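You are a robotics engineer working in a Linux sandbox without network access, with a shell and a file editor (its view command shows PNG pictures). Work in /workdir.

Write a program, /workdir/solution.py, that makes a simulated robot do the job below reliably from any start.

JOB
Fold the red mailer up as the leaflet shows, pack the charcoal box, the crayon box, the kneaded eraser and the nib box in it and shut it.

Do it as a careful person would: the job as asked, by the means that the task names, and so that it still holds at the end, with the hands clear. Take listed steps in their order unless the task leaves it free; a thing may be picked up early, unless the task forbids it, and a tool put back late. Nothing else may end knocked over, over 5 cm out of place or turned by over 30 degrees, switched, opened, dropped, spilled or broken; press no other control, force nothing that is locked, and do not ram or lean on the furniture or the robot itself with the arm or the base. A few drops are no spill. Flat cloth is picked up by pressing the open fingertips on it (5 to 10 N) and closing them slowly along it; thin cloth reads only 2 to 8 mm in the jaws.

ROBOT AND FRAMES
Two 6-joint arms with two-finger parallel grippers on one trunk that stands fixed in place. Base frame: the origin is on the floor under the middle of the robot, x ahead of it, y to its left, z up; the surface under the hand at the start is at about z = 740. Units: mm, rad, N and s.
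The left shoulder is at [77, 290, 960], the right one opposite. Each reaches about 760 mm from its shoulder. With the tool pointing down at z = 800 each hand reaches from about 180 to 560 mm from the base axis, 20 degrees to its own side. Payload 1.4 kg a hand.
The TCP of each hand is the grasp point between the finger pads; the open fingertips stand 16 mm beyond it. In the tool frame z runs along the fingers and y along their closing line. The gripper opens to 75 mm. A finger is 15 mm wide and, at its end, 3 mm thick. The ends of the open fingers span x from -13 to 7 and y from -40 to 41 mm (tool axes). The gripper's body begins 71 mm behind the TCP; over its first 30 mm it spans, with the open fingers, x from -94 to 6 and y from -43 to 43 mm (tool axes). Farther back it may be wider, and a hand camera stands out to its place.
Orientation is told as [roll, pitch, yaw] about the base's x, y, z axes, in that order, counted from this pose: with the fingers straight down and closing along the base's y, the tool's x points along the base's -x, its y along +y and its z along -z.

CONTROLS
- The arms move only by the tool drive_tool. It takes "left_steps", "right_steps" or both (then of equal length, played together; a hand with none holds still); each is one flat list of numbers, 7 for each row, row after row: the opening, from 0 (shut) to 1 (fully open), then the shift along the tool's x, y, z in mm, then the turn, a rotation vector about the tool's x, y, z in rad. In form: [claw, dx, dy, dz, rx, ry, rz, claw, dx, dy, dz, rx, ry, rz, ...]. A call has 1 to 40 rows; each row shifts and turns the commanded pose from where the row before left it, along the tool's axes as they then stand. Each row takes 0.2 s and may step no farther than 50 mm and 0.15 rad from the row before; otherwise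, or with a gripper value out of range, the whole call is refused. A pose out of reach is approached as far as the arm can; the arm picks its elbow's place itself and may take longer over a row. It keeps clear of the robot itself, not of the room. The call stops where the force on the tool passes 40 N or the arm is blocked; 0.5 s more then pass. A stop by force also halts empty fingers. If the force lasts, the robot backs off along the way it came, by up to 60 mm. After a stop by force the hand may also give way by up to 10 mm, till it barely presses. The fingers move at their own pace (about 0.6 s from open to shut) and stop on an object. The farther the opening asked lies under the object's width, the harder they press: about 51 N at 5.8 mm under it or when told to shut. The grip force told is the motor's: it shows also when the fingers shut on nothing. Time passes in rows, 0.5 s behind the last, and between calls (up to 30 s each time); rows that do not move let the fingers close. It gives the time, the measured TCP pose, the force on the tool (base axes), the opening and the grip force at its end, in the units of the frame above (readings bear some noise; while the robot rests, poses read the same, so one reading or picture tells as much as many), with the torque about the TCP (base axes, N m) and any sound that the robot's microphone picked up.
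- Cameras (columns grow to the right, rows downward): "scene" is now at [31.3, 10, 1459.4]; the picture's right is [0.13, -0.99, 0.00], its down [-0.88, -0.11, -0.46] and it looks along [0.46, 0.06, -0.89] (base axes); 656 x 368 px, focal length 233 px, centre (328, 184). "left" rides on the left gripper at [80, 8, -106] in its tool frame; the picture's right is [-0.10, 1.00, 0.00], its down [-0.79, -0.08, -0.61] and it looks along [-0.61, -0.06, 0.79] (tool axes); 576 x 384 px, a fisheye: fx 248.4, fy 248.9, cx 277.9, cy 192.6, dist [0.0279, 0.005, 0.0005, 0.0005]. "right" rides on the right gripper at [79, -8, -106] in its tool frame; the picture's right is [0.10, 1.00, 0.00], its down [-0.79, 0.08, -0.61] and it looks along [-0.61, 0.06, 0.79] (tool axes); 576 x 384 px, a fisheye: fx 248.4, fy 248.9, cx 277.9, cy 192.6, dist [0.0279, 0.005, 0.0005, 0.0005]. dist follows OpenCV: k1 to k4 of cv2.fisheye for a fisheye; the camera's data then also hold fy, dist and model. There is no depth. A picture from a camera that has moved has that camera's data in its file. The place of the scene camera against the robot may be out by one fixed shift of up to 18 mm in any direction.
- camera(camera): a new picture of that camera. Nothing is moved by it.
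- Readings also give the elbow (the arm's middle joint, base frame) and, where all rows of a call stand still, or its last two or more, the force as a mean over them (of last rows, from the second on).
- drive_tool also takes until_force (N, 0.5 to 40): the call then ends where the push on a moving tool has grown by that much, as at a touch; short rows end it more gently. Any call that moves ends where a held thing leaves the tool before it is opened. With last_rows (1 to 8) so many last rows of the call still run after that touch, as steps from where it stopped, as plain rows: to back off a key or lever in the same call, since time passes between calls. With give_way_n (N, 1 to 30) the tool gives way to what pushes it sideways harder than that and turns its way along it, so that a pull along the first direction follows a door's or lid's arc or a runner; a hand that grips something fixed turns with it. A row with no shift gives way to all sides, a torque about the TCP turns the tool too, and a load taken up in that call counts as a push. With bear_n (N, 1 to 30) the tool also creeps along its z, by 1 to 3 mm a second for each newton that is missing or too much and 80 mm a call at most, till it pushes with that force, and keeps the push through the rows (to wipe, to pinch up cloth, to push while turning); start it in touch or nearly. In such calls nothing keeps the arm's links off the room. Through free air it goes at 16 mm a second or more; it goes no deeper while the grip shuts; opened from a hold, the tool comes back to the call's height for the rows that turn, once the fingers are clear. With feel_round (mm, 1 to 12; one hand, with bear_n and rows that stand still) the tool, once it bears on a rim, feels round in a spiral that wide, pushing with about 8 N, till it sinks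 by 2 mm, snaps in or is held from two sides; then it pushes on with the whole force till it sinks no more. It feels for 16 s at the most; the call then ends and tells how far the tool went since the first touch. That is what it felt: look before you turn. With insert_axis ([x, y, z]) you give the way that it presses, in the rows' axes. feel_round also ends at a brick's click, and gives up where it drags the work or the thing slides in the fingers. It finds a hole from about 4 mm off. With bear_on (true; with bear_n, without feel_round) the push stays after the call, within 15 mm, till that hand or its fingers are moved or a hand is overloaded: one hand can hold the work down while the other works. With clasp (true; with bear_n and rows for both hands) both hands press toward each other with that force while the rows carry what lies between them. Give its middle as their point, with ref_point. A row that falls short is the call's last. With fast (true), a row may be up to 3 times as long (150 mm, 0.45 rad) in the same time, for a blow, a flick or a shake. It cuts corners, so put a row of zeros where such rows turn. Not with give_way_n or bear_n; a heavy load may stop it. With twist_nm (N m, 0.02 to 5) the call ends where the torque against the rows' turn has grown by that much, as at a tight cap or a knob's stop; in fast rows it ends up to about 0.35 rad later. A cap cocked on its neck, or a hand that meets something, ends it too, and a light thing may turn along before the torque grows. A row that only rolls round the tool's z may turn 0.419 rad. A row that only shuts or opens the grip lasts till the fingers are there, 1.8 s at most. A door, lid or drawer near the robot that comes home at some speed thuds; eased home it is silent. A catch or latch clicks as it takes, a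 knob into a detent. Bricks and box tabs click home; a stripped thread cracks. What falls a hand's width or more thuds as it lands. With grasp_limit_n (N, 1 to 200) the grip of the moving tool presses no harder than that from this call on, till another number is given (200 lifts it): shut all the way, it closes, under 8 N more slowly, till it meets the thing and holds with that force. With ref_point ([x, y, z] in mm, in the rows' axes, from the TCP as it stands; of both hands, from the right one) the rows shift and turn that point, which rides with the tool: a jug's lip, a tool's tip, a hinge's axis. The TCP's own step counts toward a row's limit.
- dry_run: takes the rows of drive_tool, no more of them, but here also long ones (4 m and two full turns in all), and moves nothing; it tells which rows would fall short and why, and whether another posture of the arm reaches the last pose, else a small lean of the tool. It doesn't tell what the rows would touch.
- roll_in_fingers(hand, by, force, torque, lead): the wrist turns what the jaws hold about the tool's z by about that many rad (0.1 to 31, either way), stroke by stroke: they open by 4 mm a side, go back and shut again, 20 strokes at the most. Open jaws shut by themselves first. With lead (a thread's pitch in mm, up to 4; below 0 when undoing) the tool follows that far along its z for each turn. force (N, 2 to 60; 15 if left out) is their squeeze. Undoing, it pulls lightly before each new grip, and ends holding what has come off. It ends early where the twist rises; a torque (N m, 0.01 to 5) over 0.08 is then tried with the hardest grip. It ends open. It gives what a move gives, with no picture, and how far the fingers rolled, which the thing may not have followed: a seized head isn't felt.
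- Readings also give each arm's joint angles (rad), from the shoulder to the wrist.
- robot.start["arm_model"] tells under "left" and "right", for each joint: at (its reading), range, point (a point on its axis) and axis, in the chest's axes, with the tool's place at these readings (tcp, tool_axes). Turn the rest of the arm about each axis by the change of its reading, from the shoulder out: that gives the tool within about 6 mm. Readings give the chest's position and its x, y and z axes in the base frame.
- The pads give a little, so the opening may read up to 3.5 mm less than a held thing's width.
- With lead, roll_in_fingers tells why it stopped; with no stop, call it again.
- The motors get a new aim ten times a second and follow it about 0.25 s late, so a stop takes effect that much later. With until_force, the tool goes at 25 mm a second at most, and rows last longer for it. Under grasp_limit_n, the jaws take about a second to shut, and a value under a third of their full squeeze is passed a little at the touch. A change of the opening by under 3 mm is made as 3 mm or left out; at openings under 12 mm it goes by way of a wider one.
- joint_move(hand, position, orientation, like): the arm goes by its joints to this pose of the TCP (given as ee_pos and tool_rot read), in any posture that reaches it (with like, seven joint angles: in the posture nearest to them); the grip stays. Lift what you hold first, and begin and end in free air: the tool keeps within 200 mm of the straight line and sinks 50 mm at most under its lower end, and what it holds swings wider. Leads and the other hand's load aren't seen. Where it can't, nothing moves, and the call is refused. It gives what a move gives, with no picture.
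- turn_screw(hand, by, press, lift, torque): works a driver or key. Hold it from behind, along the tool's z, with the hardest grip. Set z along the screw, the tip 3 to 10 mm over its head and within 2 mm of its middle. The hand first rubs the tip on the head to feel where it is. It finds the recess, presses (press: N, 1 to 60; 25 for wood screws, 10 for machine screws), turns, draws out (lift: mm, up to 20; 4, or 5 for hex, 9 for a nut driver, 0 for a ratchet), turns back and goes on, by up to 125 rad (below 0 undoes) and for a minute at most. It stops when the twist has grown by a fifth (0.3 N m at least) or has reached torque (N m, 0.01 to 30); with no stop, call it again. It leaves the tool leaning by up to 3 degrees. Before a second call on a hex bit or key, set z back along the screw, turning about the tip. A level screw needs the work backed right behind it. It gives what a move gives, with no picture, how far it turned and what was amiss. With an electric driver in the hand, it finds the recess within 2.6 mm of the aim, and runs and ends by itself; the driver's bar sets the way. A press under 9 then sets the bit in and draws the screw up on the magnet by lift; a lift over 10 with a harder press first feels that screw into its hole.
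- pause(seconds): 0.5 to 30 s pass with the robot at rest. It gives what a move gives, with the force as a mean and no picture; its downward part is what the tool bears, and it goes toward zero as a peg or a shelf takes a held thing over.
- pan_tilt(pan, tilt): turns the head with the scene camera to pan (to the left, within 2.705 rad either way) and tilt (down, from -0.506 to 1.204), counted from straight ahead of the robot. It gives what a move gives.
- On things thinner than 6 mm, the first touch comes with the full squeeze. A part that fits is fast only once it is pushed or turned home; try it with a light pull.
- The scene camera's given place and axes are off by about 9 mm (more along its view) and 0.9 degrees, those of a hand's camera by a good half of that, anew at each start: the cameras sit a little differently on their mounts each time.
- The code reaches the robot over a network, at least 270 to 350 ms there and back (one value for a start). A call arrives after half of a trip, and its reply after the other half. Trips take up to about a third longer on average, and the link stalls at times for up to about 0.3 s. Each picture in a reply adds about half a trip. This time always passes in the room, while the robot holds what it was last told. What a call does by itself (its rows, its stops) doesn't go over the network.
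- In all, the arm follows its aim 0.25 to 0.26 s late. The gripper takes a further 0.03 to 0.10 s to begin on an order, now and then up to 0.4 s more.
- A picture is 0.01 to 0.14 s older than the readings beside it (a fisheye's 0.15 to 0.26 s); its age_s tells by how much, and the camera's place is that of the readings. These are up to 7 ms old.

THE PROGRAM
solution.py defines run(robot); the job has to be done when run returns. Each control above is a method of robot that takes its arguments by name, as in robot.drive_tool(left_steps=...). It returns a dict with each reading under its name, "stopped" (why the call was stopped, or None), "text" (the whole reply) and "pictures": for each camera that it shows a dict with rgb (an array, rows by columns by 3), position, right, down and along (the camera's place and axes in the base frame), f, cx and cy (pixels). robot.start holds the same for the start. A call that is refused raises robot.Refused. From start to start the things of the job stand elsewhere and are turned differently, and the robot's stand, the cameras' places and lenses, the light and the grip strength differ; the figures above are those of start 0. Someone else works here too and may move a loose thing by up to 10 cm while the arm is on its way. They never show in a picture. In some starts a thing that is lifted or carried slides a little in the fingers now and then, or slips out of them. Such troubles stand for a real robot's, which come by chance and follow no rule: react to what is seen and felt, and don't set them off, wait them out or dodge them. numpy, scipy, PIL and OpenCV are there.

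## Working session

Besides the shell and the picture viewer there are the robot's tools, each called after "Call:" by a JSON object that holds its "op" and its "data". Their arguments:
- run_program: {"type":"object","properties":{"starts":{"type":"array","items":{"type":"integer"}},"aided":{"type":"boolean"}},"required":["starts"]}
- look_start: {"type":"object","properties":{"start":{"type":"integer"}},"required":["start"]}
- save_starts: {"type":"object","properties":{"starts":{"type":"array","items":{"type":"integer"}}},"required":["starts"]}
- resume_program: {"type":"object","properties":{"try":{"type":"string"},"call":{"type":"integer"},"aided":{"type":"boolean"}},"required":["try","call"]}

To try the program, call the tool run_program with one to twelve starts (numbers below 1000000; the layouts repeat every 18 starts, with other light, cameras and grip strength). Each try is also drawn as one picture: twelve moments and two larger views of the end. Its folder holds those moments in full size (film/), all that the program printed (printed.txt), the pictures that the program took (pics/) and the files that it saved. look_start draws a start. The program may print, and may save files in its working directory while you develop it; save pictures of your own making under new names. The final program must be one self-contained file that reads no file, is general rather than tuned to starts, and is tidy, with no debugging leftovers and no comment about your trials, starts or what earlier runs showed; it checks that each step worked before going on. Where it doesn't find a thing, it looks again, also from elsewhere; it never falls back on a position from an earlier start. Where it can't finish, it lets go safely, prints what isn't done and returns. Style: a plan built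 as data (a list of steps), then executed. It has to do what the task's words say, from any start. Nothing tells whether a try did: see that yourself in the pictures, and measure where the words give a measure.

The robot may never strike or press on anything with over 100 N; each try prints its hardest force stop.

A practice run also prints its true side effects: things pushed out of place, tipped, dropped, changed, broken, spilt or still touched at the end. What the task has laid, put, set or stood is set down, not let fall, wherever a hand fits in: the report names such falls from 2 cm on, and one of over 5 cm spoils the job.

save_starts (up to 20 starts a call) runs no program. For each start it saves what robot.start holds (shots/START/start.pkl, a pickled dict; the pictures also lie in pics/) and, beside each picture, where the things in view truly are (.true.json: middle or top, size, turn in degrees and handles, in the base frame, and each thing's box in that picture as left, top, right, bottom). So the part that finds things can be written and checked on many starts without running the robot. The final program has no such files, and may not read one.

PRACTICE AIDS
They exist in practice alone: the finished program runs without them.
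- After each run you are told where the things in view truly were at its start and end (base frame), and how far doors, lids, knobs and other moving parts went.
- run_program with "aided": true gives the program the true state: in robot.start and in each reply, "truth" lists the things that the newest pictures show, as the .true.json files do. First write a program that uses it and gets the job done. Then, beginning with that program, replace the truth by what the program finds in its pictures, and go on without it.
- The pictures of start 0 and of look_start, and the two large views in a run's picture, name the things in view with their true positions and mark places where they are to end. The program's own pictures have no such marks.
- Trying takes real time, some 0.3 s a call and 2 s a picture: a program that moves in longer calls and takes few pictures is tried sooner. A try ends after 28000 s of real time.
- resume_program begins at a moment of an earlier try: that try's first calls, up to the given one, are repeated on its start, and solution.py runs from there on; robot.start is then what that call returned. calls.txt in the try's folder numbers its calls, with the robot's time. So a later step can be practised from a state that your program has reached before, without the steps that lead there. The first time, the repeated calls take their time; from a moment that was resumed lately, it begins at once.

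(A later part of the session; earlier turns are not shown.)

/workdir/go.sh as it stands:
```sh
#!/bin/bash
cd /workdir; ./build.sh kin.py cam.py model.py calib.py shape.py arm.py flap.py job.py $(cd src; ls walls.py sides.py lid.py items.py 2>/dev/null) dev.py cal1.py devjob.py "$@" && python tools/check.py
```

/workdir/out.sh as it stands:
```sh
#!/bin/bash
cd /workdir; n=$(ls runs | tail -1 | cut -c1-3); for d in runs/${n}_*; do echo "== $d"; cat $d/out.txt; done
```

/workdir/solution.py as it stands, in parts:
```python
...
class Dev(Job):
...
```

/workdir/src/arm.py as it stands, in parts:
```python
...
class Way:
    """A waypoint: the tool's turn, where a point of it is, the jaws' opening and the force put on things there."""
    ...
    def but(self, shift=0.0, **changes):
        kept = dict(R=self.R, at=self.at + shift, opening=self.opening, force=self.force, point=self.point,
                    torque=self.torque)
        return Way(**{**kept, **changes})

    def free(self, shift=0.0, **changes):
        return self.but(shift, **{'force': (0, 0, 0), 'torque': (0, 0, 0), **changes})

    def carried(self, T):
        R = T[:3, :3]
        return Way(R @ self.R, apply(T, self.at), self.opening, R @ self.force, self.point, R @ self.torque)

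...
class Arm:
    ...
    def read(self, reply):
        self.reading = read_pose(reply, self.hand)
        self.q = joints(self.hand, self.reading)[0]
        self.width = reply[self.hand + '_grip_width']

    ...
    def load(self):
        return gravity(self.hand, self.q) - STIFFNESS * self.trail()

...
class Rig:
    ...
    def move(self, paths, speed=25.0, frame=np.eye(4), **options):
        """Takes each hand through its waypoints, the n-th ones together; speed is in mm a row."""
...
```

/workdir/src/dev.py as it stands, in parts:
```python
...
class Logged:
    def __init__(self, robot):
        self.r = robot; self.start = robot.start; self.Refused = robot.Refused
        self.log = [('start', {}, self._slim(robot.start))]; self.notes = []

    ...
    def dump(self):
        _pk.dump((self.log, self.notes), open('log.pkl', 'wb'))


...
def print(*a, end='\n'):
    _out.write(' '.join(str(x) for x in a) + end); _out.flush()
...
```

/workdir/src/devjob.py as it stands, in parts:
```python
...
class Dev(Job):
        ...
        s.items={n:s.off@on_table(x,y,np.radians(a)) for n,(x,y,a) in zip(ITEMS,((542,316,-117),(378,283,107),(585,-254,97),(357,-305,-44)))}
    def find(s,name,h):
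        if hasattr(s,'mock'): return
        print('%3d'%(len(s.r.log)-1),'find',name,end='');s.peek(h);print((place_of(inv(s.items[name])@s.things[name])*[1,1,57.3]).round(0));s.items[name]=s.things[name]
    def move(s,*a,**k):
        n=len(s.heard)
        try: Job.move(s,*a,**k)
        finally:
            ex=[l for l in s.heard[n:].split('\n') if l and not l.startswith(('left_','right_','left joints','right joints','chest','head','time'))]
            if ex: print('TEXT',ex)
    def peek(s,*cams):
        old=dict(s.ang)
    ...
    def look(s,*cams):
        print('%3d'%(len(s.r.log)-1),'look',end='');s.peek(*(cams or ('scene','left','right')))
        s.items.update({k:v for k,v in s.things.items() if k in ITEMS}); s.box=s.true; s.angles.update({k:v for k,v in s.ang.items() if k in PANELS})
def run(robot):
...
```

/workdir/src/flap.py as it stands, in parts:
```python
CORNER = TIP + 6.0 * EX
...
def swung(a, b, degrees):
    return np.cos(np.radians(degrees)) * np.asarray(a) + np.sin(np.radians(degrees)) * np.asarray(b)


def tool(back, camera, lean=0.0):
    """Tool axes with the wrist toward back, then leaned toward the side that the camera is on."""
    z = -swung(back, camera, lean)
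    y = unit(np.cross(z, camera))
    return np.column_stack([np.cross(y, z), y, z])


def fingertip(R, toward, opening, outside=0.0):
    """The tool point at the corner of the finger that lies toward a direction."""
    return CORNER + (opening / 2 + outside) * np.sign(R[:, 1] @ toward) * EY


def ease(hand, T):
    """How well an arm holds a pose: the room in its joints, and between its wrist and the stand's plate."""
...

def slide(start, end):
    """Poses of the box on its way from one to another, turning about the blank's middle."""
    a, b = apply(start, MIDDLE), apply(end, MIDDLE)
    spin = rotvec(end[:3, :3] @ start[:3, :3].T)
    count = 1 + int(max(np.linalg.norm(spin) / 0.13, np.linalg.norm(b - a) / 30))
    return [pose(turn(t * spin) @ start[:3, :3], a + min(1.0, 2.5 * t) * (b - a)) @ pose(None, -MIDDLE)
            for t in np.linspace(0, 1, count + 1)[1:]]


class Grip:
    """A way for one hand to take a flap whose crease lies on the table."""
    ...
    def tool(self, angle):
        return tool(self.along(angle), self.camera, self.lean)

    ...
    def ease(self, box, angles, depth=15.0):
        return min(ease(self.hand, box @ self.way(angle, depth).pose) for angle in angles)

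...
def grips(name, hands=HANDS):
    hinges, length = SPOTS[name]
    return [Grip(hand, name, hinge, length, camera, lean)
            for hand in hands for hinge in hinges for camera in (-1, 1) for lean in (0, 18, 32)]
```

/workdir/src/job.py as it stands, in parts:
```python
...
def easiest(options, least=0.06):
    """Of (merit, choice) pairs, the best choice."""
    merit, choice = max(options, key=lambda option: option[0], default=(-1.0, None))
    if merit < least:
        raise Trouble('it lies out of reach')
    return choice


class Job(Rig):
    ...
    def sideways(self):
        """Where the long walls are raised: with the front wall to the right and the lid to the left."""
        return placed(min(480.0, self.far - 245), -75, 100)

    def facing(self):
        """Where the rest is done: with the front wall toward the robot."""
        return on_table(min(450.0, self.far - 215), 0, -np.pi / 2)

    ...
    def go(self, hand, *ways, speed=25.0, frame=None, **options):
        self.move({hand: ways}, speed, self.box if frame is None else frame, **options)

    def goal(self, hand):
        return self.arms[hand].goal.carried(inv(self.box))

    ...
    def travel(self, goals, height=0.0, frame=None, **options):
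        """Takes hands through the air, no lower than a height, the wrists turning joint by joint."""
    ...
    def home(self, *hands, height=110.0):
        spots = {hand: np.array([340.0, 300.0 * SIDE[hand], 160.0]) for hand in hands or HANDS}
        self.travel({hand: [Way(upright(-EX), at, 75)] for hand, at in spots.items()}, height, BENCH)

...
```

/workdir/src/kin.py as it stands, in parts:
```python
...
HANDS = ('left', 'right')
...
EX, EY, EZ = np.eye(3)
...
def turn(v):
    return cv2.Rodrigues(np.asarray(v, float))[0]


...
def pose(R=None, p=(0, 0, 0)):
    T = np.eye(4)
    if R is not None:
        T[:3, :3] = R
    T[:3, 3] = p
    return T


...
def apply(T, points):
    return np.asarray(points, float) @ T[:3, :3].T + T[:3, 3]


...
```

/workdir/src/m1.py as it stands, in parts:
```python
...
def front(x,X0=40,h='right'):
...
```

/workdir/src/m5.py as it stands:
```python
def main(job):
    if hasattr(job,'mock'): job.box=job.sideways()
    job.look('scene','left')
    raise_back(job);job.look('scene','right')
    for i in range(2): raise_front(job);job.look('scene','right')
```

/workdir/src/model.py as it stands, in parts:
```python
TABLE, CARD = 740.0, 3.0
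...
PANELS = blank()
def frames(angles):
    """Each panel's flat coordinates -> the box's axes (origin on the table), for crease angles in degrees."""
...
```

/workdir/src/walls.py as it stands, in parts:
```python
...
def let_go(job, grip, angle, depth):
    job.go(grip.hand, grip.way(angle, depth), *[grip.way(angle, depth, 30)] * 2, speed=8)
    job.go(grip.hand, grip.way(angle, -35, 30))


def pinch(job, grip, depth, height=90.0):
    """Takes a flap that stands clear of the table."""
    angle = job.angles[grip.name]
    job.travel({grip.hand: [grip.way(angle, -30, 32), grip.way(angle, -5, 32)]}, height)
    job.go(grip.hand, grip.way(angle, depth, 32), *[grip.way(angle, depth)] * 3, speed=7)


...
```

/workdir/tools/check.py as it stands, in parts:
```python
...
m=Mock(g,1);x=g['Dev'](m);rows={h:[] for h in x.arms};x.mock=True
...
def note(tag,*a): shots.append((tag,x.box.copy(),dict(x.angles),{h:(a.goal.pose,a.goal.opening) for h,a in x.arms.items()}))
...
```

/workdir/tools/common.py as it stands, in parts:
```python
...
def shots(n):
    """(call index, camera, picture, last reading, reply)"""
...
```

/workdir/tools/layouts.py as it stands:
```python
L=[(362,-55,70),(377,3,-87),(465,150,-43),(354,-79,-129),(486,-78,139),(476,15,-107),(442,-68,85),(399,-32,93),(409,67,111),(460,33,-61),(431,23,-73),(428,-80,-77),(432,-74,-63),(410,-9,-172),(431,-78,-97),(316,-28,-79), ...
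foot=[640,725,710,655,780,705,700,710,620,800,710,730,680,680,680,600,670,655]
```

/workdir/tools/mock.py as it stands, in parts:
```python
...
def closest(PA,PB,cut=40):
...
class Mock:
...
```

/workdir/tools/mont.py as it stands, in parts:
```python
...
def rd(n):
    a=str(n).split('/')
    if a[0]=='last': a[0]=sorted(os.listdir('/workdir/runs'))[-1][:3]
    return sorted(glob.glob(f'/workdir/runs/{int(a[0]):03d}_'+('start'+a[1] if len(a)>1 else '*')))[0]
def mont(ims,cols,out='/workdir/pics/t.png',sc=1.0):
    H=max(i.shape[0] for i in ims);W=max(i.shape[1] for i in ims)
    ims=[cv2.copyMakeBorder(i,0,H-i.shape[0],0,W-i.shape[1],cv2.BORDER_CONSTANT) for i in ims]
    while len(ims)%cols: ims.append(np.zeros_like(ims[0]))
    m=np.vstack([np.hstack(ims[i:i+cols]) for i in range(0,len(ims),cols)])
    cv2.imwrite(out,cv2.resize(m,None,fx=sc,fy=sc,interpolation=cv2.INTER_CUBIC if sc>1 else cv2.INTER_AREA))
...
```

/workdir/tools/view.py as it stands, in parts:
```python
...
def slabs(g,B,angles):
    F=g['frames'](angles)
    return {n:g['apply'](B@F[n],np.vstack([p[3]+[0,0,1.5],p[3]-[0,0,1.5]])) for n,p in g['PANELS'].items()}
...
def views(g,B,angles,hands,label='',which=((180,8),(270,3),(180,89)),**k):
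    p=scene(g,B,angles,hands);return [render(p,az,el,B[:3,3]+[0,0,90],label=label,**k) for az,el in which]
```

View /workdir/pics/t.png

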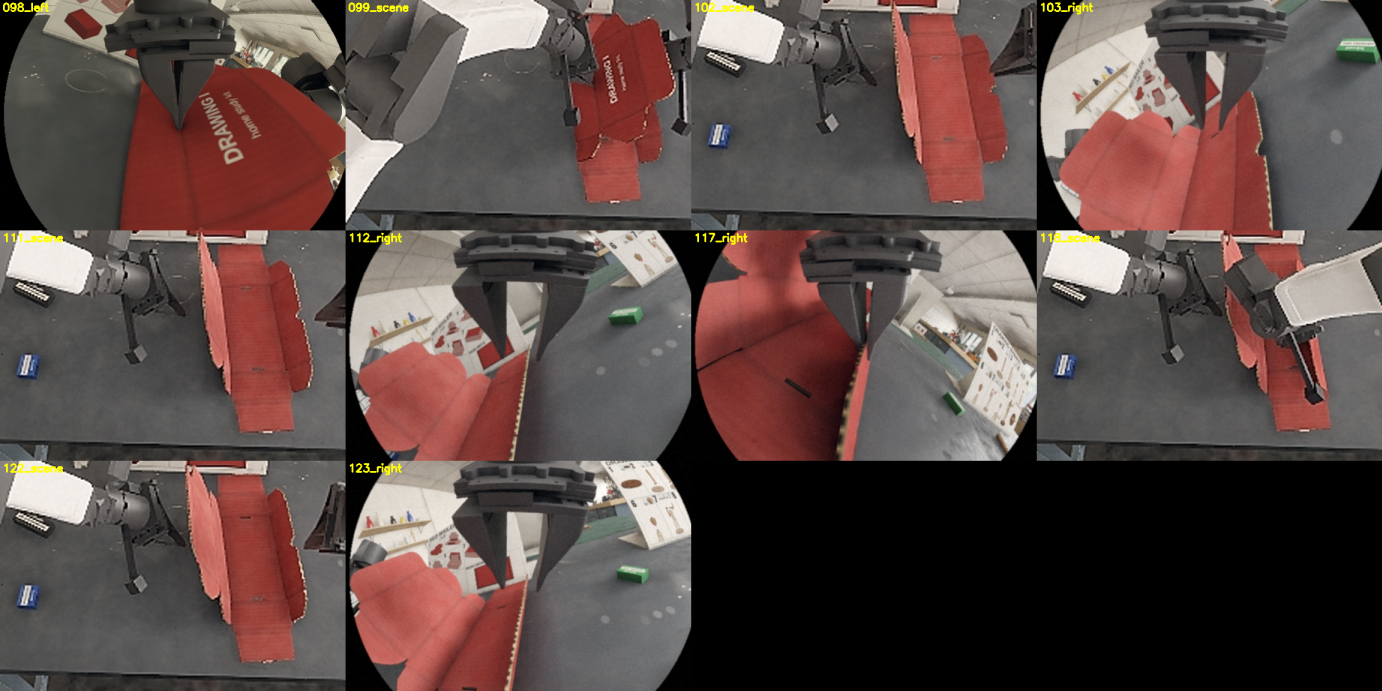

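```bash
cd /workdir && python - <<'E'
s=open('src/flap.py').read()
s=s.replace("def slide(start, end):","def slide(start, end, haste=2.5):").replace("min(1.0, 2.5 * t)","min(1.0, haste * t)")
open('src/flap.py','w').write(s)
open('src/sides.py','w').write('''WORKER, TAG = {-1: 'left', 1: 'right'}, {-1: ' L', 1: ' R'}


def leaning(s, outward, frontward):
    """Tool axes with the camera toward the box's front, the wrist leaned toward side s and toward the front."""
    return tool(swung(EZ, s * EX, outward), -EY, frontward)


def carry(job, goal):
    """Slides the box to a goal by its front wall."""
    angle, path = job.angles['front'], slide(job.box, goal, 1.0)
    grip = easiest((min(0.4, *(g.ease(box, [angle]) for box in [job.box] + path)) - g.lean / 300, g)
                   for g in grips('front'))
    job.home(*[hand for hand in HANDS if hand != grip.hand])
    pinch(job, grip, 20)
    job.move({grip.hand: [grip.way(angle, 20).but(EZ).carried(box) for box in [job.box] + path]}, 14)
    job.box = goal
    let_go(job, grip, angle, 20)


def holding(s):
    return Grip(WORKER[-s], 'front', (-s * 60, -51.6), 52.1, s, 36)


def hold_front(job, s):
    """The other hand takes the front wall, sets it upright and bears down on it."""
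    grip = holding(s)
    pinch(job, grip, 24)
    job.go(grip.hand, grip.way(job.angles['front'], 24, press=6), grip.way(87, 24, press=12, torque=100), speed=6)
    job.angles['front'] = 87


def fold_ear(job, s, wall):
    hand, name = WORKER[s], wall + ' ear' + TAG[s]

    def way(angle, share=1.0, radius=32.0):
        T = frames({**job.angles, name: angle})[name]
        if wall == 'front':
            R = tool(EZ, s * EX, 35)
        else:
            R = leaning(s, np.interp(angle, (20, 110), (45, 15)), np.interp(angle, (20, 110), (0, 42)))
        return Way(R, apply(T, (s * (94.8 + radius), 76 if wall == 'back' else -76, -7)), 0,
                   share * 55 / radius * T[:3, 2])
    start = way(max(job.angles[name], 0) - 25, 0)
    job.travel({hand: [start.but(-60 * start.R[:, 2]), start]}, 70)
    job.note('ear0', hand)
    job.go(hand, *[way(angle) for angle in np.linspace(max(job.angles[name], 0) + 15, 142, 8)], speed=8)
    job.angles[name] = 142
    job.note('ear', hand)
    job.angles[name] = 82
    end = way(60, 0)
    job.go(hand, way(115, 0.3), way(85, 0), end, end.but(-50 * end.R[:, 2]), speed=12)


def hem(job, s):
    """Raises a side wall and rolls its inner half in over the ears."""
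    hand, tag, grip = WORKER[s], TAG[s], holding(s)

    def way(outer, roll, radius, opening, outward, share=1.0):
        T = frames({'outer' + tag: outer, 'top' + tag: roll / 2, 'inner' + tag: roll / 2})
        y = np.interp(outer, (60, 90), (-20, -10))
        at = apply(T['inner' + tag], (s * (158.2 + radius), y, -CARD / 2))
        R = leaning(s, outward, np.interp(outer, (20, 70), (0, 32)))
        return Way(R, at, opening, share * 110 / radius * T['inner' + tag][:3, 2], fingertip(R, -s * EX, opening, 2.5))
    under = way(0, 0, 68, 0, 32, 0).but(4 * EZ)
    job.travel({hand: [under.but(50 * EZ), under.but(8 * EZ)]}, 70)
    held = job.goal(grip.hand)
    tipped = held.free().carried(pose(turn(-s * 0.05 * EY), 16 * EZ))
    job.move({hand: [under, under, under.but(-s * 30 * EX)], grip.hand: [held.free(), tipped]}, 5, job.box)
    job.note('under', hand)
    job.move({hand: [way(10, 12, 36, 0, 30, 0.2)], grip.hand: [held.free(), held]}, 5, job.box)
    job.note('down', hand)
    for k in ((35, 25, 34, 0, 20, 0.4), (60, 35, 32, 0, 8, 0.4), (82, 45, 28, 10, 0, 0.5), (90, 70, 26, 35, 0),
              (90, 100, 25, 42, 0), (90, 130, 27, 36, 0), (90, 155, 31, 26, 0, 0.5)):
        job.go(hand, way(*k), speed=5)
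        job.angles.update({'outer' + tag: k[0], 'top' + tag: k[1] / 2, 'inner' + tag: k[1] / 2})
        job.note(str(k[:2]), hand)
    astride = Way(leaning(s, 0, 32), (s * 94.7, -8, 18), 0, point=CORNER)
    job.go(hand, *[astride.but(opening=16)] * 2, speed=3, grasp_limit_n=25)
    job.angles.update({'top' + tag: 90, 'inner' + tag: 90})
    job.note('16', hand)
    job.go(hand, *[astride] * 4)
    job.note('shut', hand)
    job.go(hand, astride.but(force=-10 * EZ))
    job.note('press', hand)
    job.go(hand, astride, *[astride.but(opening=36)] * 2, astride.but(70 * EZ, opening=36), grasp_limit_n=200)
''')
open('src/m5.py','w').write('''def main(job):
    if hasattr(job,'mock'): job.box=job.sideways();job.angles.update(front=65,back=68,tuck=15)
    job.look('scene','right')
    carry(job,job.facing());job.home('right');job.look()
    hold_front(job,1);job.look('left','scene')
    for w in ('front','back'): fold_ear(job,1,w);job.look('right')
    hem(job,1);job.look()
''')
s=open('tools/check.py').read()
s=s.replace("    m.n+=1\n","""    m.n+=1
    S=slabs(g,x.box,x.angles);names=list(S);card=min((closest([p for i,p in enumerate(P[h]) if i not in(0,1,5,6)],list(S.values()),99),h) for h in rows)
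    if card[0][0]<10: print(m.n,'card',card[1],'%.0f'%card[0][0],[n for i,n in enumerate(NAMES) if i not in(0,1,5,6)][card[0][1]],names[card[0][2]],[s.name for s in traceback.extract_stack() if 'solution' in s.filename][1])
""")
open('tools/check.py','w').write(s)
E
./go.sh m5.py
```

```text
call 1 it lies out of reach {'left': array([0.47, 0.14, 1.65, 1.35, 1.58, 0.47]), 'right': array([0.52, 0.23, 1.54, 1.38, 1.56, 0.51])} []
```

```bash
cd /workdir && cat > tools/env.py <<'E'
import sys;sys.path.insert(0,'/workdir/tools')
from view import *
import builtins
os.chdir('/tmp');g={};exec(compile(open('/workdir/solution.py').read(),'/workdir/solution.py','exec'),g);g['print']=builtins.print
globals().update({k:v for k,v in g.items() if not k.startswith('__')});job=Dev(Mock(g,1));job.mock=True
np.set_printoptions(precision=2,suppress=True,linewidth=200)
E
cat > /tmp/a.py <<'E'
import sys;sys.path.insert(0,'/workdir/tools')
from env import *
for far in (640,725):
  job.far=far;path=[job.sideways()]+slide(job.sideways(),job.facing(),1)
  for ang in (65,85):
    for gr in grips('front'):
        e=np.array([gr.ease(b,[ang]) for b in path[::3]+path[-1:]])
        if e.min()>-.3: print(far,ang,gr.hand,gr.hinge[0],gr.camera[0],gr.lean,e)
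  print([holding(1).ease(job.facing(),[a],24) for a in (60,70,87)])
E
python /tmp/a.py; grep -n "FOOT\|foot" tools/layouts.py | head
```

```text
640 65 right 40.0 -1.0 0 [ 0.32  0.65  0.95  0.7   0.17 -0.23]
640 85 left -40.0 -1.0 18 [-0.25  0.    0.28  0.54  0.72  0.76]
640 85 left -40.0 -1.0 32 [-0.14  0.22  0.43  0.77  0.96  0.96]
640 85 left 40.0 -1.0 32 [-0.26 -0.03  0.22  0.46  0.65  0.73]
640 85 right -40.0 -1.0 0 [ 0.69  0.8   0.86  0.5   0.01 -0.3 ]
640 85 right 40.0 -1.0 0 [ 0.3   0.46  0.63  0.72  0.21 -0.14]
640 85 right 40.0 -1.0 18 [ 0.7   0.8   0.86  0.56  0.04 -0.3 ]
[np.float64(0.469296023673643), np.float64(0.6206394012849823), np.float64(0.9356583145051283)]
725 65 right 40.0 -1.0 0 [-0.1   0.29  0.71  0.79  0.23 -0.18]
725 85 right -40.0 -1.0 0 [ 0.29  0.47  0.6   0.57  0.07 -0.26]
725 85 right 40.0 -1.0 0 [-0.1   0.11  0.35  0.57  0.26 -0.1 ]
725 85 right 40.0 -1.0 18 [ 0.3   0.47  0.6   0.63  0.09 -0.26]
[np.float64(0.5552334208818377), np.float64(0.7149566130872693), np.float64(0.8976365996316628)]
2:foot=[640,725,710,655,780,705,700,710,620,800,710,730,680,680,680,600,670,655]
```

```bash
cd /workdir && python - <<'E'
s=open('src/sides.py').read()
a=s.index("def carry");b=s.index("def fold_ear")
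s=s[:a]+'''def carry(job, grip, path):
    """Pinches the front wall and slides the box along a path by it."""
    pinch(job, grip, HOLD_DEPTH)
    way = grip.way(job.angles['front'], HOLD_DEPTH).but(EZ)
    job.move({grip.hand: [way.carried(box) for box in [job.box] + path]}, 14)
    job.box = path[-1]


def turn_round(job):
    path = slide(job.box, job.facing(), 1.0)

    def reach(grip):
        return np.cumprod([grip.ease(box, [job.angles['front']]) > 0.2 for box in [job.box] + path]).sum() - 1
    grip = easiest((reach(g) - g.lean / 100, g) for g in grips('front'))
    job.home(*[hand for hand in HANDS if hand != grip.hand])
    carry(job, grip, path[:reach(grip)])
    let_go(job, grip, job.angles['front'], HOLD_DEPTH)
    job.home(grip.hand)


def holding(s):
    return Grip(WORKER[-s], 'front', (-s * 60, -51.6), 52.1, s, 36)


def hold_front(job, s):
    """The other hand takes the front wall, sets the box straight and bears down on the upright wall."""
    grip = holding(s)
    carry(job, grip, slide(job.box, job.facing(), 1.0))
    job.go(grip.hand, grip.way(job.angles['front'], HOLD_DEPTH, press=6),
           grip.way(87, HOLD_DEPTH, press=12, torque=100), speed=6)
    job.angles['front'] = 87


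'''+s[b:]
s=s.replace("WORKER, TAG","HOLD_DEPTH = 24.0\nWORKER, TAG",1)
open('src/sides.py','w').write(s)
s=open('src/m5.py').read().replace("carry(job,job.facing());job.home('right')","turn_round(job)")
open('src/m5.py','w').write(s)
E
./go.sh m5.py
cat > tools/shots.py <<'E'
import sys;sys.path.insert(0,'/workdir/tools')
from env import *
S=pickle.load(open('/tmp/shots.pkl','rb'));ims=[]
for i in eval(sys.argv[1]):
    t,B,A,H=S[i];ims+=views(g,B,A,H,str(t),which=eval(sys.argv[2]) if len(sys.argv)>2 else ((180,10),(270,5),(180,89)),size=(420,330),scale=1.0)
mont(ims,3)
E
python tools/shots.py 1,2,3
```

```text
4 card right 0 f-2 wing L turn_round
9 card left 7 f+2 front hold_front
12 card left 7 f-2 front fold_ear
13 card left 7 f-2 front fold_ear
14 card left 7 f-2 front fold_ear
15 card left 7 f-2 front fold_ear
15 fold_ear:811 ['right'] arms 99 upper upper stand 99 upper low 36 body room 0.06 far -77
16 card left 7 f-2 front fold_ear
17 card left 7 f-2 front fold_ear
18 card left 7 f-2 front hem
20 card left 7 f-2 front hem
21 card left 7 f-2 front hem
22 card left 7 f-2 front hem
23 card left 7 f-2 front hem
24 card right 3 f+2 inner R hem
25 card left 7 f-2 front hem
26 card left 7 f-2 front hem
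27 card left 7 f-2 front hem
28 card right 0 f+2 inner R hem
29 card right 0 f+2 top R hem
30 card right 0 f+2 top R hem
31 card left 7 f-2 front hem
ok 31 calls 90 s
```

View /workdir/pics/t.png

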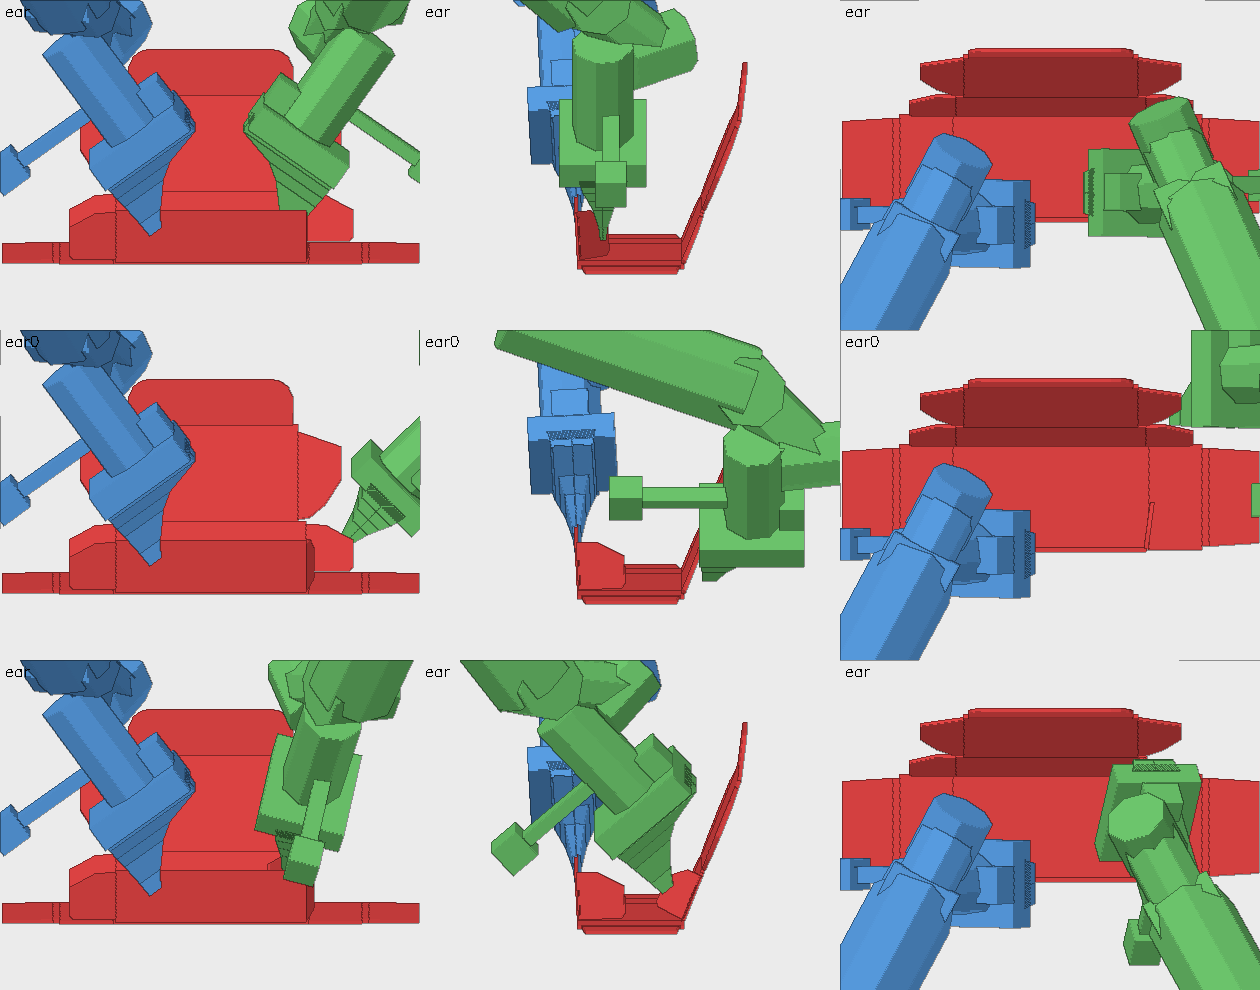

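```bash
cd /workdir && sed -i 's/(20, 110), (0, 42)/(20, 110), (8, 42)/' src/sides.py && sed -i 's/if card\[0\]\[0\]<10/if card[0][0]<6/' tools/check.py && ./go.sh m5.py | grep -v card; tail -2 runs/036_start1/calls.txt | cut -c1-100
```

```text
ok 31 calls 89 s
93 227.2 s camera
94 227.7 s camera
```

Call:
{"op": "resume_program", "data": {"try": "036_start1", "call": 94, "aided": true}}

```text
start 1: the program ran to its end; ended at 334 s after 59 calls; force stops 0; side effects: kit box front is still touched; picture: runs/037_start1/film.png
truly, at the start (base frame, mm): red mailer middle [377.0, 3.0, 741.0], turned -87.0 degrees; charcoal box middle [542.0, 316.0, 748.0], turned -117.0 degrees; red mailer inside top [381.0, 3.0, 743.0], turned -87.0 degrees; crayon box middle [357.0, -305.0, 748.0], turned -44.0 degrees; kneaded eraser middle [378.0, 283.0, 748.0], turned 107.0 degrees; nib box middle [585.0, -254.0, 748.0], turned 97.0 degrees; red mailer right front ear middle [306.0, -118.0, 741.0], turned to -0.0 degrees (shut 90.0, open 0.0); red mailer left front ear middle [295.0, 117.0, 741.0], turned to -0.0 degrees (shut 90.0, open 0.0); red mailer left wall top middle [370.0, 158.0, 741.0], turned to -0.0 degrees (shut 90.0, open 0.0); red mailer left inner wall middle [368.0, 187.0, 741.0], turned to 0.0 degrees (shut 90.0, open 0.0); red mailer left outer wall middle [371.0, 128.0, 741.0], turned to -0.0 degrees (shut 90.0, open 0.0); red mailer right outer wall middle [383.0, -122.0, 741.0], turned to -0.0 degrees (shut 90.0, open 0.0); red mailer right wall top middle [384.0, -152.0, 741.0], turned to -0.0 degrees (shut 90.0, open 0.0); red mailer right inner wall middle [386.0, -180.0, 741.0], turned to 0.0 degrees (shut 90.0, open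 0.0); red mailer front wall middle [299.0, -1.0, 741.0], turned to 0.0 degrees (shut 90.0, open 0.0); red mailer left back ear middle [448.0, 124.0, 741.0], turned to 0.0 degrees (shut 90.0, open 0.0)
truly, at the end (base frame, mm): red mailer middle [447.0, -2.0, 741.0], turned -90.0 degrees; red mailer inside top [451.0, -2.0, 743.0], turned -90.0 degrees; crayon box middle [347.0, -384.0, 748.0], turned 0.0 degrees; kneaded eraser middle [375.0, 294.0, 748.0], turned 179.0 degrees; nib box middle [546.0, -372.0, 748.0], turned 30.0 degrees; red mailer left front ear middle [393.0, 115.0, 767.0], turned to 0.0 degrees (shut 90.0, open 0.0); red mailer right inner wall middle [448.0, -111.0, 801.0], turned to 65.1 degrees (shut 90.0, open 0.0); red mailer front wall middle [394.0, -2.0, 768.0], turned to 86.6 degrees (shut 90.0, open 0.0); red mailer right wall top middle [448.0, -134.0, 786.0], turned to 37.3 degrees (shut 90.0, open 0.0); red mailer right front ear middle [417.0, -99.0, 768.0], turned to 83.5 degrees (shut 90.0, open 0.0); red mailer left outer wall middle [446.0, 123.0, 742.0], turned to 0.9 degrees (shut 90.0, open 0.0); red mailer right outer wall middle [448.0, -117.0, 762.0], turned to 50.7 degrees (shut 90.0, open 0.0); red mailer right back ear middle [493.0, -104.0, 774.0], turned to 70.0 degrees (shut 90.0, open 0.0); red mailer left wall top middle [446.0, 153.0, 742.0], turned to -0.0 degrees (shut 90.0, open 0.0); red mailer right lid wing middle [550.0, -107.0, 832.0], turned to 0.0 degrees (shut 90.0, open 0.0); red mailer left back ear middle [511.0, 116.0, 763.0], turned to -3.9 degrees (shut 90.0, open 0.0)
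truly, parts that move: red mailer right front ear turns from 90 (shut) to 0 (open) degrees: -0 at the start, -0 to 147.5 on the way, 83.5 at the end; red mailer left front ear turns from 90 (shut) to 0 (open) degrees: -0 at the start, -0 to -0 on the way, 0 at the end; red mailer left wall top turns from 90 (shut) to 0 (open) degrees: -0 at the start, -0 to -0 on the way, -0 at the end; red mailer left inner wall turns from 90 (shut) to 0 (open) degrees: 0 at the start, 0 to 0 on the way, -0 at the end; red mailer left outer wall turns from 90 (shut) to 0 (open) degrees: -0 at the start, -0 to 2.3 on the way, 0.9 at the end; red mailer right outer wall turns from 90 (shut) to 0 (open) degrees: -0 at the start, -0 to 90.5 on the way, 50.7 at the end; red mailer right wall top turns from 90 (shut) to 0 (open) degrees: -0 at the start, -0 to 73.2 on the way, 37.3 at the end; red mailer right inner wall turns from 90 (shut) to 0 (open) degrees: 0 at the start, 0 to 111.5 on the way, 65.1 at the end
```

```bash
cd /workdir && ./out.sh && python tools/mont.py last 5 0.52 7:
```

```text
== runs/037_start1
  0 look  | box [128.  93.  91.] z 0.0 tilt 0 {'back': 64.8, 'front': 64.8, 'tuck': 13.7, 'back ear L': -4.9, 'back ear R': -4.9}
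  9 look  | box [-0.  8.  1.] z 0.0 tilt 0 {}
 16 look  | box [-1. -3.  1.] z 0.0 tilt 0 {'front': 87.6}
 19 ear0 r [122.3 -70.5  31. ] goal [120.9 -72.4  25.1] F [-1.7  0.2 -5. ] w 0.0  | box [ 0.  0. -0.] z 1.0 tilt 0 {}
 21 ear r [ 73.  -29.8  32.6] goal [ 73.9 -27.4  26.9] F [-1.8 -0.6 -2.6] w 0.0  | box [-1.  1. -0.] z 1.0 tilt 0 {'front ear R': 147.5}
 23 look  | box [-1.  1. -0.] z 1.0 tilt 0 {'front ear R': 77.8}
 25 ear0 r [121.7  84.2  24.9] goal [120.8  80.   15. ] F [-1.3  0.6 -1.4] w 0.0  | box [ 0.  0. -0.] z 1.0 tilt 0 {'back ear R': -3.0}
 27 ear r [71.3 45.8 46.3] goal [73.9 39.3 34.4] F [-2.3  3.9 -5.7] w 0.0  | box [ 0.  0. -0.] z 0.0 tilt 0 {'back': 59.0, 'back ear R': 133.9}
 29 look  | box [ 0.  0. -0.] z 0.0 tilt 0 {'back ear R': 70.0}
 32 under r [202.9 -11.6  10.5] goal [196.2 -20.    4. ] F [-3.1 -0.8 -3.9] w 0.0  | box [-4.  6. -0.] z 10.0 tilt 7 {'front': 80.4, 'outer L': 2.3}
 34 down r [197.7 -14.5  29.2] goal [191.1 -20.   24.7] F [-2.8 -0.7 -2.4] w 0.0  | box [-3.  4. -0.] z 1.0 tilt 0 {'front': 86.8, 'inner R': 7.2, 'top R': 8.1, 'outer R': 11.9}
 36 (35, 25) r [165.2 -12.5  74.3] goal [164.6 -20.   65.8] F [-2.5 -0.3 -3.8] w 0.0  | box [-3.  4. -0.] z 0.0 tilt 0 {'front ear R': 80.5, 'inner R': 11.1, 'top R': 12.2, 'outer R': 37.7}
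 38 (60, 35) r [122.2 -12.2  98.2] goal [124.9 -20.   86.2] F [-1.5 -0.  -3. ] w 0.0  | box [-3.  4. -0.] z 1.0 tilt 0 {'back ear R': 75.8, 'front ear R': 86.3, 'inner R': 9.0, 'top R': 9.9, 'outer R': 66.9}
 40 (82, 45) r [ 86.5 -12.6  90.2] goal [ 88.2 -12.7  84. ] F [-1.2  0.6 -3.3] w 10.0  | box [-3.  4. -0.] z 1.0 tilt 0 {'back ear R': 90.3, 'front ear R': 90.0, 'outer R': 90.5}
 42 (90, 70) r [ 70.9 -10.7  75.5] goal [ 70.3 -10.   70.5] F [-2.1  1.3 -7.2] w 34.8  | box [-3.  4. -0.] z 0.0 tilt 0 {'back ear R': 92.9, 'inner R': 13.1, 'top R': 42.1}
 44 (90, 100) r [ 69.6 -10.1  61.9] goal [ 68.  -10.   56.1] F [ 0.   1.3 -8.3] w 41.8  | box [-3.  4. -0.] z 0.0 tilt 0 {'back ear R': 89.1, 'inner R': 17.4, 'top R': 73.2, 'outer R': 84.0}
 46 (90, 130) r [73.  -9.4 53.1] goal [ 70.2 -10.   41.3] F [  1.2   2.6 -10.8] w 35.9  | box [-3.  4. -0.] z 0.0 tilt 0 {'back ear R': 85.7, 'inner R': 59.1, 'top R': 58.4}
 48 (90, 155) r [71.4 -2.4 44.9] goal [ 76.9 -10.   28.6] F [ 1.1  2.1 -8. ] w 26.3  | box [-2.  4. -0.] z 0.0 tilt 0 {'back ear R': 87.5, 'inner R': 84.5, 'top R': 49.6, 'outer R': 86.5}
 50 16 r [88.  -2.2 42.7] goal [94.7 -8.  18. ] F [ -0.6   5.3 -13.2] w 18.1  | box [-2.  4. -0.] z 0.0 tilt 0 {'back ear R': 89.9, 'inner R': 105.3, 'top R': 43.3, 'outer R': 89.2}
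 52 shut r [88.4 -2.1 42.6] goal [94.7 -8.  18. ] F [ -0.6   5.3 -13.1] w 16.6  | box [-2.  4. -0.] z 0.0 tilt 0 {'inner R': 110.7, 'top R': 40.1}
 54 press r [88.9 -0.4 45.6] goal [94.7 -8.  18. ] F [ -1.    5.6 -23.7] w 16.3  | box [-2.  4. -0.] z 0.0 tilt 0 {}
 56 look  | box [-2.  4. -0.] z 0.0 tilt 0 {'back ear R': 70.0, 'front ear R': 83.5, 'inner R': 65.1, 'top R': 37.3, 'outer R': 50.7}
22
```

View /workdir/pics/t.png

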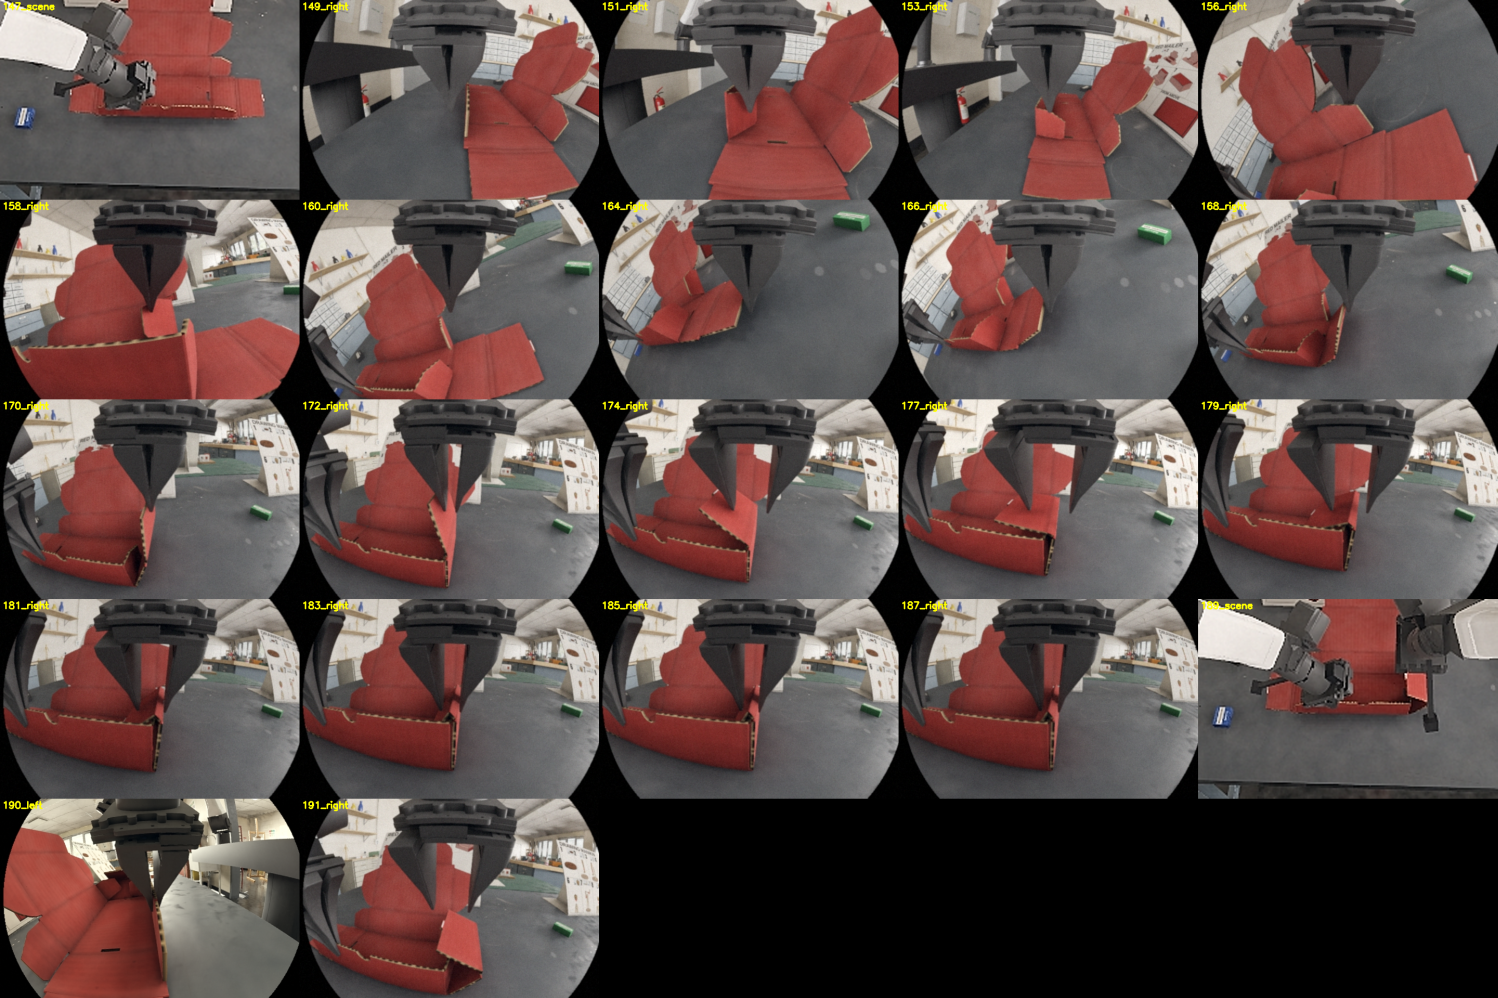

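```bash
cd /workdir && python - <<'E'
s=open('src/devjob.py').read()
s=s.replace("    def find(s,name,h):","""        robot.job=s
        if RESUME:
            st=_pk.loads(RESUME)
            for h,d in st.pop('arms').items(): d['goal']=Way(*d['goal']);s.arms[h].__dict__.update(d)
            s.__dict__.update(st)
    def state(s):
        st={k:v for k,v in s.__dict__.items() if k in('box','angles','items','far','near','leftmost','ang','carrying','true','packed','head','holder')}
        st['arms']={h:dict(a.__dict__,goal=(a.goal.R,a.goal.at,a.goal.opening,a.goal.force,a.goal.point,a.goal.torque)) for h,a in s.arms.items()}
        return _pk.dumps(st)
    def find(s,name,h):""",1)
s=s.replace("            if ex: print('TEXT',ex)","            if ex: print('TEXT',ex)\n            if not hasattr(s,'mock'): s.r.states[FIRST+len(s.r.log)-1]=s.state()")
s=s.replace("s.angles.update({k:v for k,v in s.ang.items() if k in PANELS})","s.angles.update({k:v for k,v in s.ang.items() if k in PANELS}); s.r.states[FIRST+len(s.r.log)-1]=s.state()")
s=s.replace("'%3d'%(len(s.r.log)-1)","'%3d'%(FIRST+len(s.r.log)-1)")
open('src/devjob.py','w').write(s)
s=open('src/dev.py').read()
s=s.replace("self.notes = []","self.notes = []; self.states = {}").replace("open('log.pkl', 'wb'))","open('log.pkl', 'wb')); _pk.dump(self.states, open('states.pkl', 'wb'))")
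open('src/dev.py','w').write(s)
open('tools/res.py','w').write('''import sys,pickle;sys.path.insert(0,'/workdir/tools')
from mont import rd
import os
st=None;n=0
if len(sys.argv)>2:
    n=int(sys.argv[2]);f=rd(sys.argv[1])+'/states.pkl'
    if os.path.exists(f): S=pickle.load(open(f,'rb'));st=S[max(k for k in S if k<=n)]
open('/workdir/src/res.py','w').write('RESUME=%r\\nFIRST=%d\\n'%(st,n))
''')
open('go.sh','w').write('''#!/bin/bash
# go.sh main.py [run call]
cd /workdir; python tools/res.py $2 $3; ./build.sh kin.py cam.py model.py calib.py shape.py arm.py flap.py job.py $(cd src; ls walls.py sides.py lid.py items.py 2>/dev/null) dev.py cal1.py res.py devjob.py $1 && python tools/check.py
''')
s=open('src/sides.py').read()
a=s.index("    for k in ((35, 25");b=s.index("        job.go(hand, way(*k)")
s=s[:a]+'''    job.go(hand, way(35, 25, 36, 0, 20, 0.4), way(62, 22, 36, 0, 8, 0.4), way(88, 25, 36, 10, 0, 0.5), speed=8)
    for k in ((90, 60, 37, 45, 0), (90, 95, 37, 54, 0), (90, 125, 38, 50, 0), (90, 150, 39, 38, 0), (90, 168, 40, 26, 0)):
'''+s[b:]
s=s.replace("    job.note('under', hand)\n","").replace("    job.note('down', hand)\n","").replace("    job.note('ear0', hand)\n","")
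s=s.replace("(s * 94.7, -8, 18)","(s * 94.7, -8, 14)").replace("142, 8)]","142 if wall == 'front' else 130, 8)]")
open('src/sides.py','w').write(s)
s=open('src/m5.py').read().replace("    job.look('scene','right')\n","""    else:
        for h,a in job.arms.items():
            r=job.r.joint_move(hand=h,position=list(job.r.start[h+'_ee_pos']),orientation=list(job.r.start[h+'_tool_rot']));print(r['text'][:300])
    job.look('scene','right')
""",1)
open('src/m5.py','w').write(s)
E
./go.sh m5.py 36 94| grep -v card
```

```text
ok 30 calls 88 s
```

Call:
{"op": "resume_program", "data": {"try": "036_start1", "call": 94, "aided": true}}

```text
start 1: the program ran to its end; ended at 332 s after 54 calls; force stops 0; side effects: kit box front is still touched; picture: runs/038_start1/film.png
truly, at the start (base frame, mm): red mailer middle [377.0, 3.0, 741.0], turned -87.0 degrees; charcoal box middle [542.0, 316.0, 748.0], turned -117.0 degrees; red mailer inside top [381.0, 3.0, 743.0], turned -87.0 degrees; crayon box middle [357.0, -305.0, 748.0], turned -44.0 degrees; kneaded eraser middle [378.0, 283.0, 748.0], turned 107.0 degrees; nib box middle [585.0, -254.0, 748.0], turned 97.0 degrees; red mailer right front ear middle [306.0, -118.0, 741.0], turned to -0.0 degrees (shut 90.0, open 0.0); red mailer left front ear middle [295.0, 117.0, 741.0], turned to -0.0 degrees (shut 90.0, open 0.0); red mailer left wall top middle [370.0, 158.0, 741.0], turned to -0.0 degrees (shut 90.0, open 0.0); red mailer left inner wall middle [368.0, 187.0, 741.0], turned to 0.0 degrees (shut 90.0, open 0.0); red mailer left outer wall middle [371.0, 128.0, 741.0], turned to -0.0 degrees (shut 90.0, open 0.0); red mailer right outer wall middle [383.0, -122.0, 741.0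], turned to -0.0 degrees (shut 90.0, open 0.0); red mailer right wall top middle [384.0, -152.0, 741.0], turned to -0.0 degrees (shut 90.0, open 0.0); red mailer right inner wall middle [386.0, -180.0, 741.0], turned to 0.0 degrees (shut 90.0, open 0.0); red mailer front wall middle [299.0, -1.0, 741.0], turned to 0.0 degrees (shut 90.0, open 0.0); red mailer left back ear middle [448.0, 124.0, 741.0], turned to 0.0 degrees (shut 90.0, open 0.0)
truly, at the end (base frame, mm): red mailer middle [449.0, -3.0, 741.0], turned -90.0 degrees; red mailer inside top [453.0, -3.0, 743.0], turned -90.0 degrees; crayon box middle [347.0, -384.0, 748.0], turned 0.0 degrees; kneaded eraser middle [375.0, 294.0, 748.0], turned 179.0 degrees; nib box middle [546.0, -372.0, 748.0], turned 30.0 degrees; red mailer right inner wall middle [449.0, -114.0, 802.0], turned to 65.8 degrees (shut 90.0, open 0.0); red mailer left front ear middle [395.0, 114.0, 767.0], turned to 0.0 degrees (shut 90.0, open 0.0); red mailer front wall middle [395.0, -3.0, 768.0], turned to 86.4 degrees (shut 90.0, open 0.0); red mailer right wall top middle [449.0, -136.0, 786.0], turned to 33.3 degrees (shut 90.0, open 0.0); red mailer right front ear middle [418.0, -101.0, 768.0], turned to 84.2 degrees (shut 90.0, open 0.0); red mailer right outer wall middle [449.0, -119.0, 762.0], turned to 50.0 degrees (shut 90.0, open 0.0); red mailer right back ear middle [491.0, -106.0, 773.0], turned to 68.2 degrees (shut 90.0, open 0.0); red mailer left outer wall middle [448.0, 122.0, 742.0], turned to 0.9 degrees (shut 90.0, open 0.0); red mailer right lid wing middle [542.0, -109.0, 836.0], turned to 0.0 degrees (shut 90.0, open 0.0); red mailer left wall top middle [448.0, 152.0, 742.0], turned to -0.0 degrees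 (shut 90.0, open 0.0); red mailer left back ear middle [511.0, 114.0, 764.0], turned to -4.9 degrees (shut 90.0, open 0.0)
truly, parts that move: red mailer right front ear turns from 90 (shut) to 0 (open) degrees: -0 at the start, -0 to 158.6 on the way, 84.2 at the end; red mailer left front ear turns from 90 (shut) to 0 (open) degrees: -0 at the start, -0 to -0 on the way, 0 at the end; red mailer left wall top turns from 90 (shut) to 0 (open) degrees: -0 at the start, -0 to -0 on the way, -0 at the end; red mailer left inner wall turns from 90 (shut) to 0 (open) degrees: 0 at the start, 0 to 0 on the way, 0 at the end; red mailer left outer wall turns from 90 (shut) to 0 (open) degrees: -0 at the start, -0 to 2.4 on the way, 0.9 at the end; red mailer right outer wall turns from 90 (shut) to 0 (open) degrees: -0 at the start, -0 to 90.5 on the way, 50 at the end; red mailer right wall top turns from 90 (shut) to 0 (open) degrees: -0 at the start, -0 to 65.6 on the way, 33.3 at the end; red mailer right inner wall turns from 90 (shut) to 0 (open) degrees: 0 at the start, 0 to 110.9 on the way, 65.8 at the end
```

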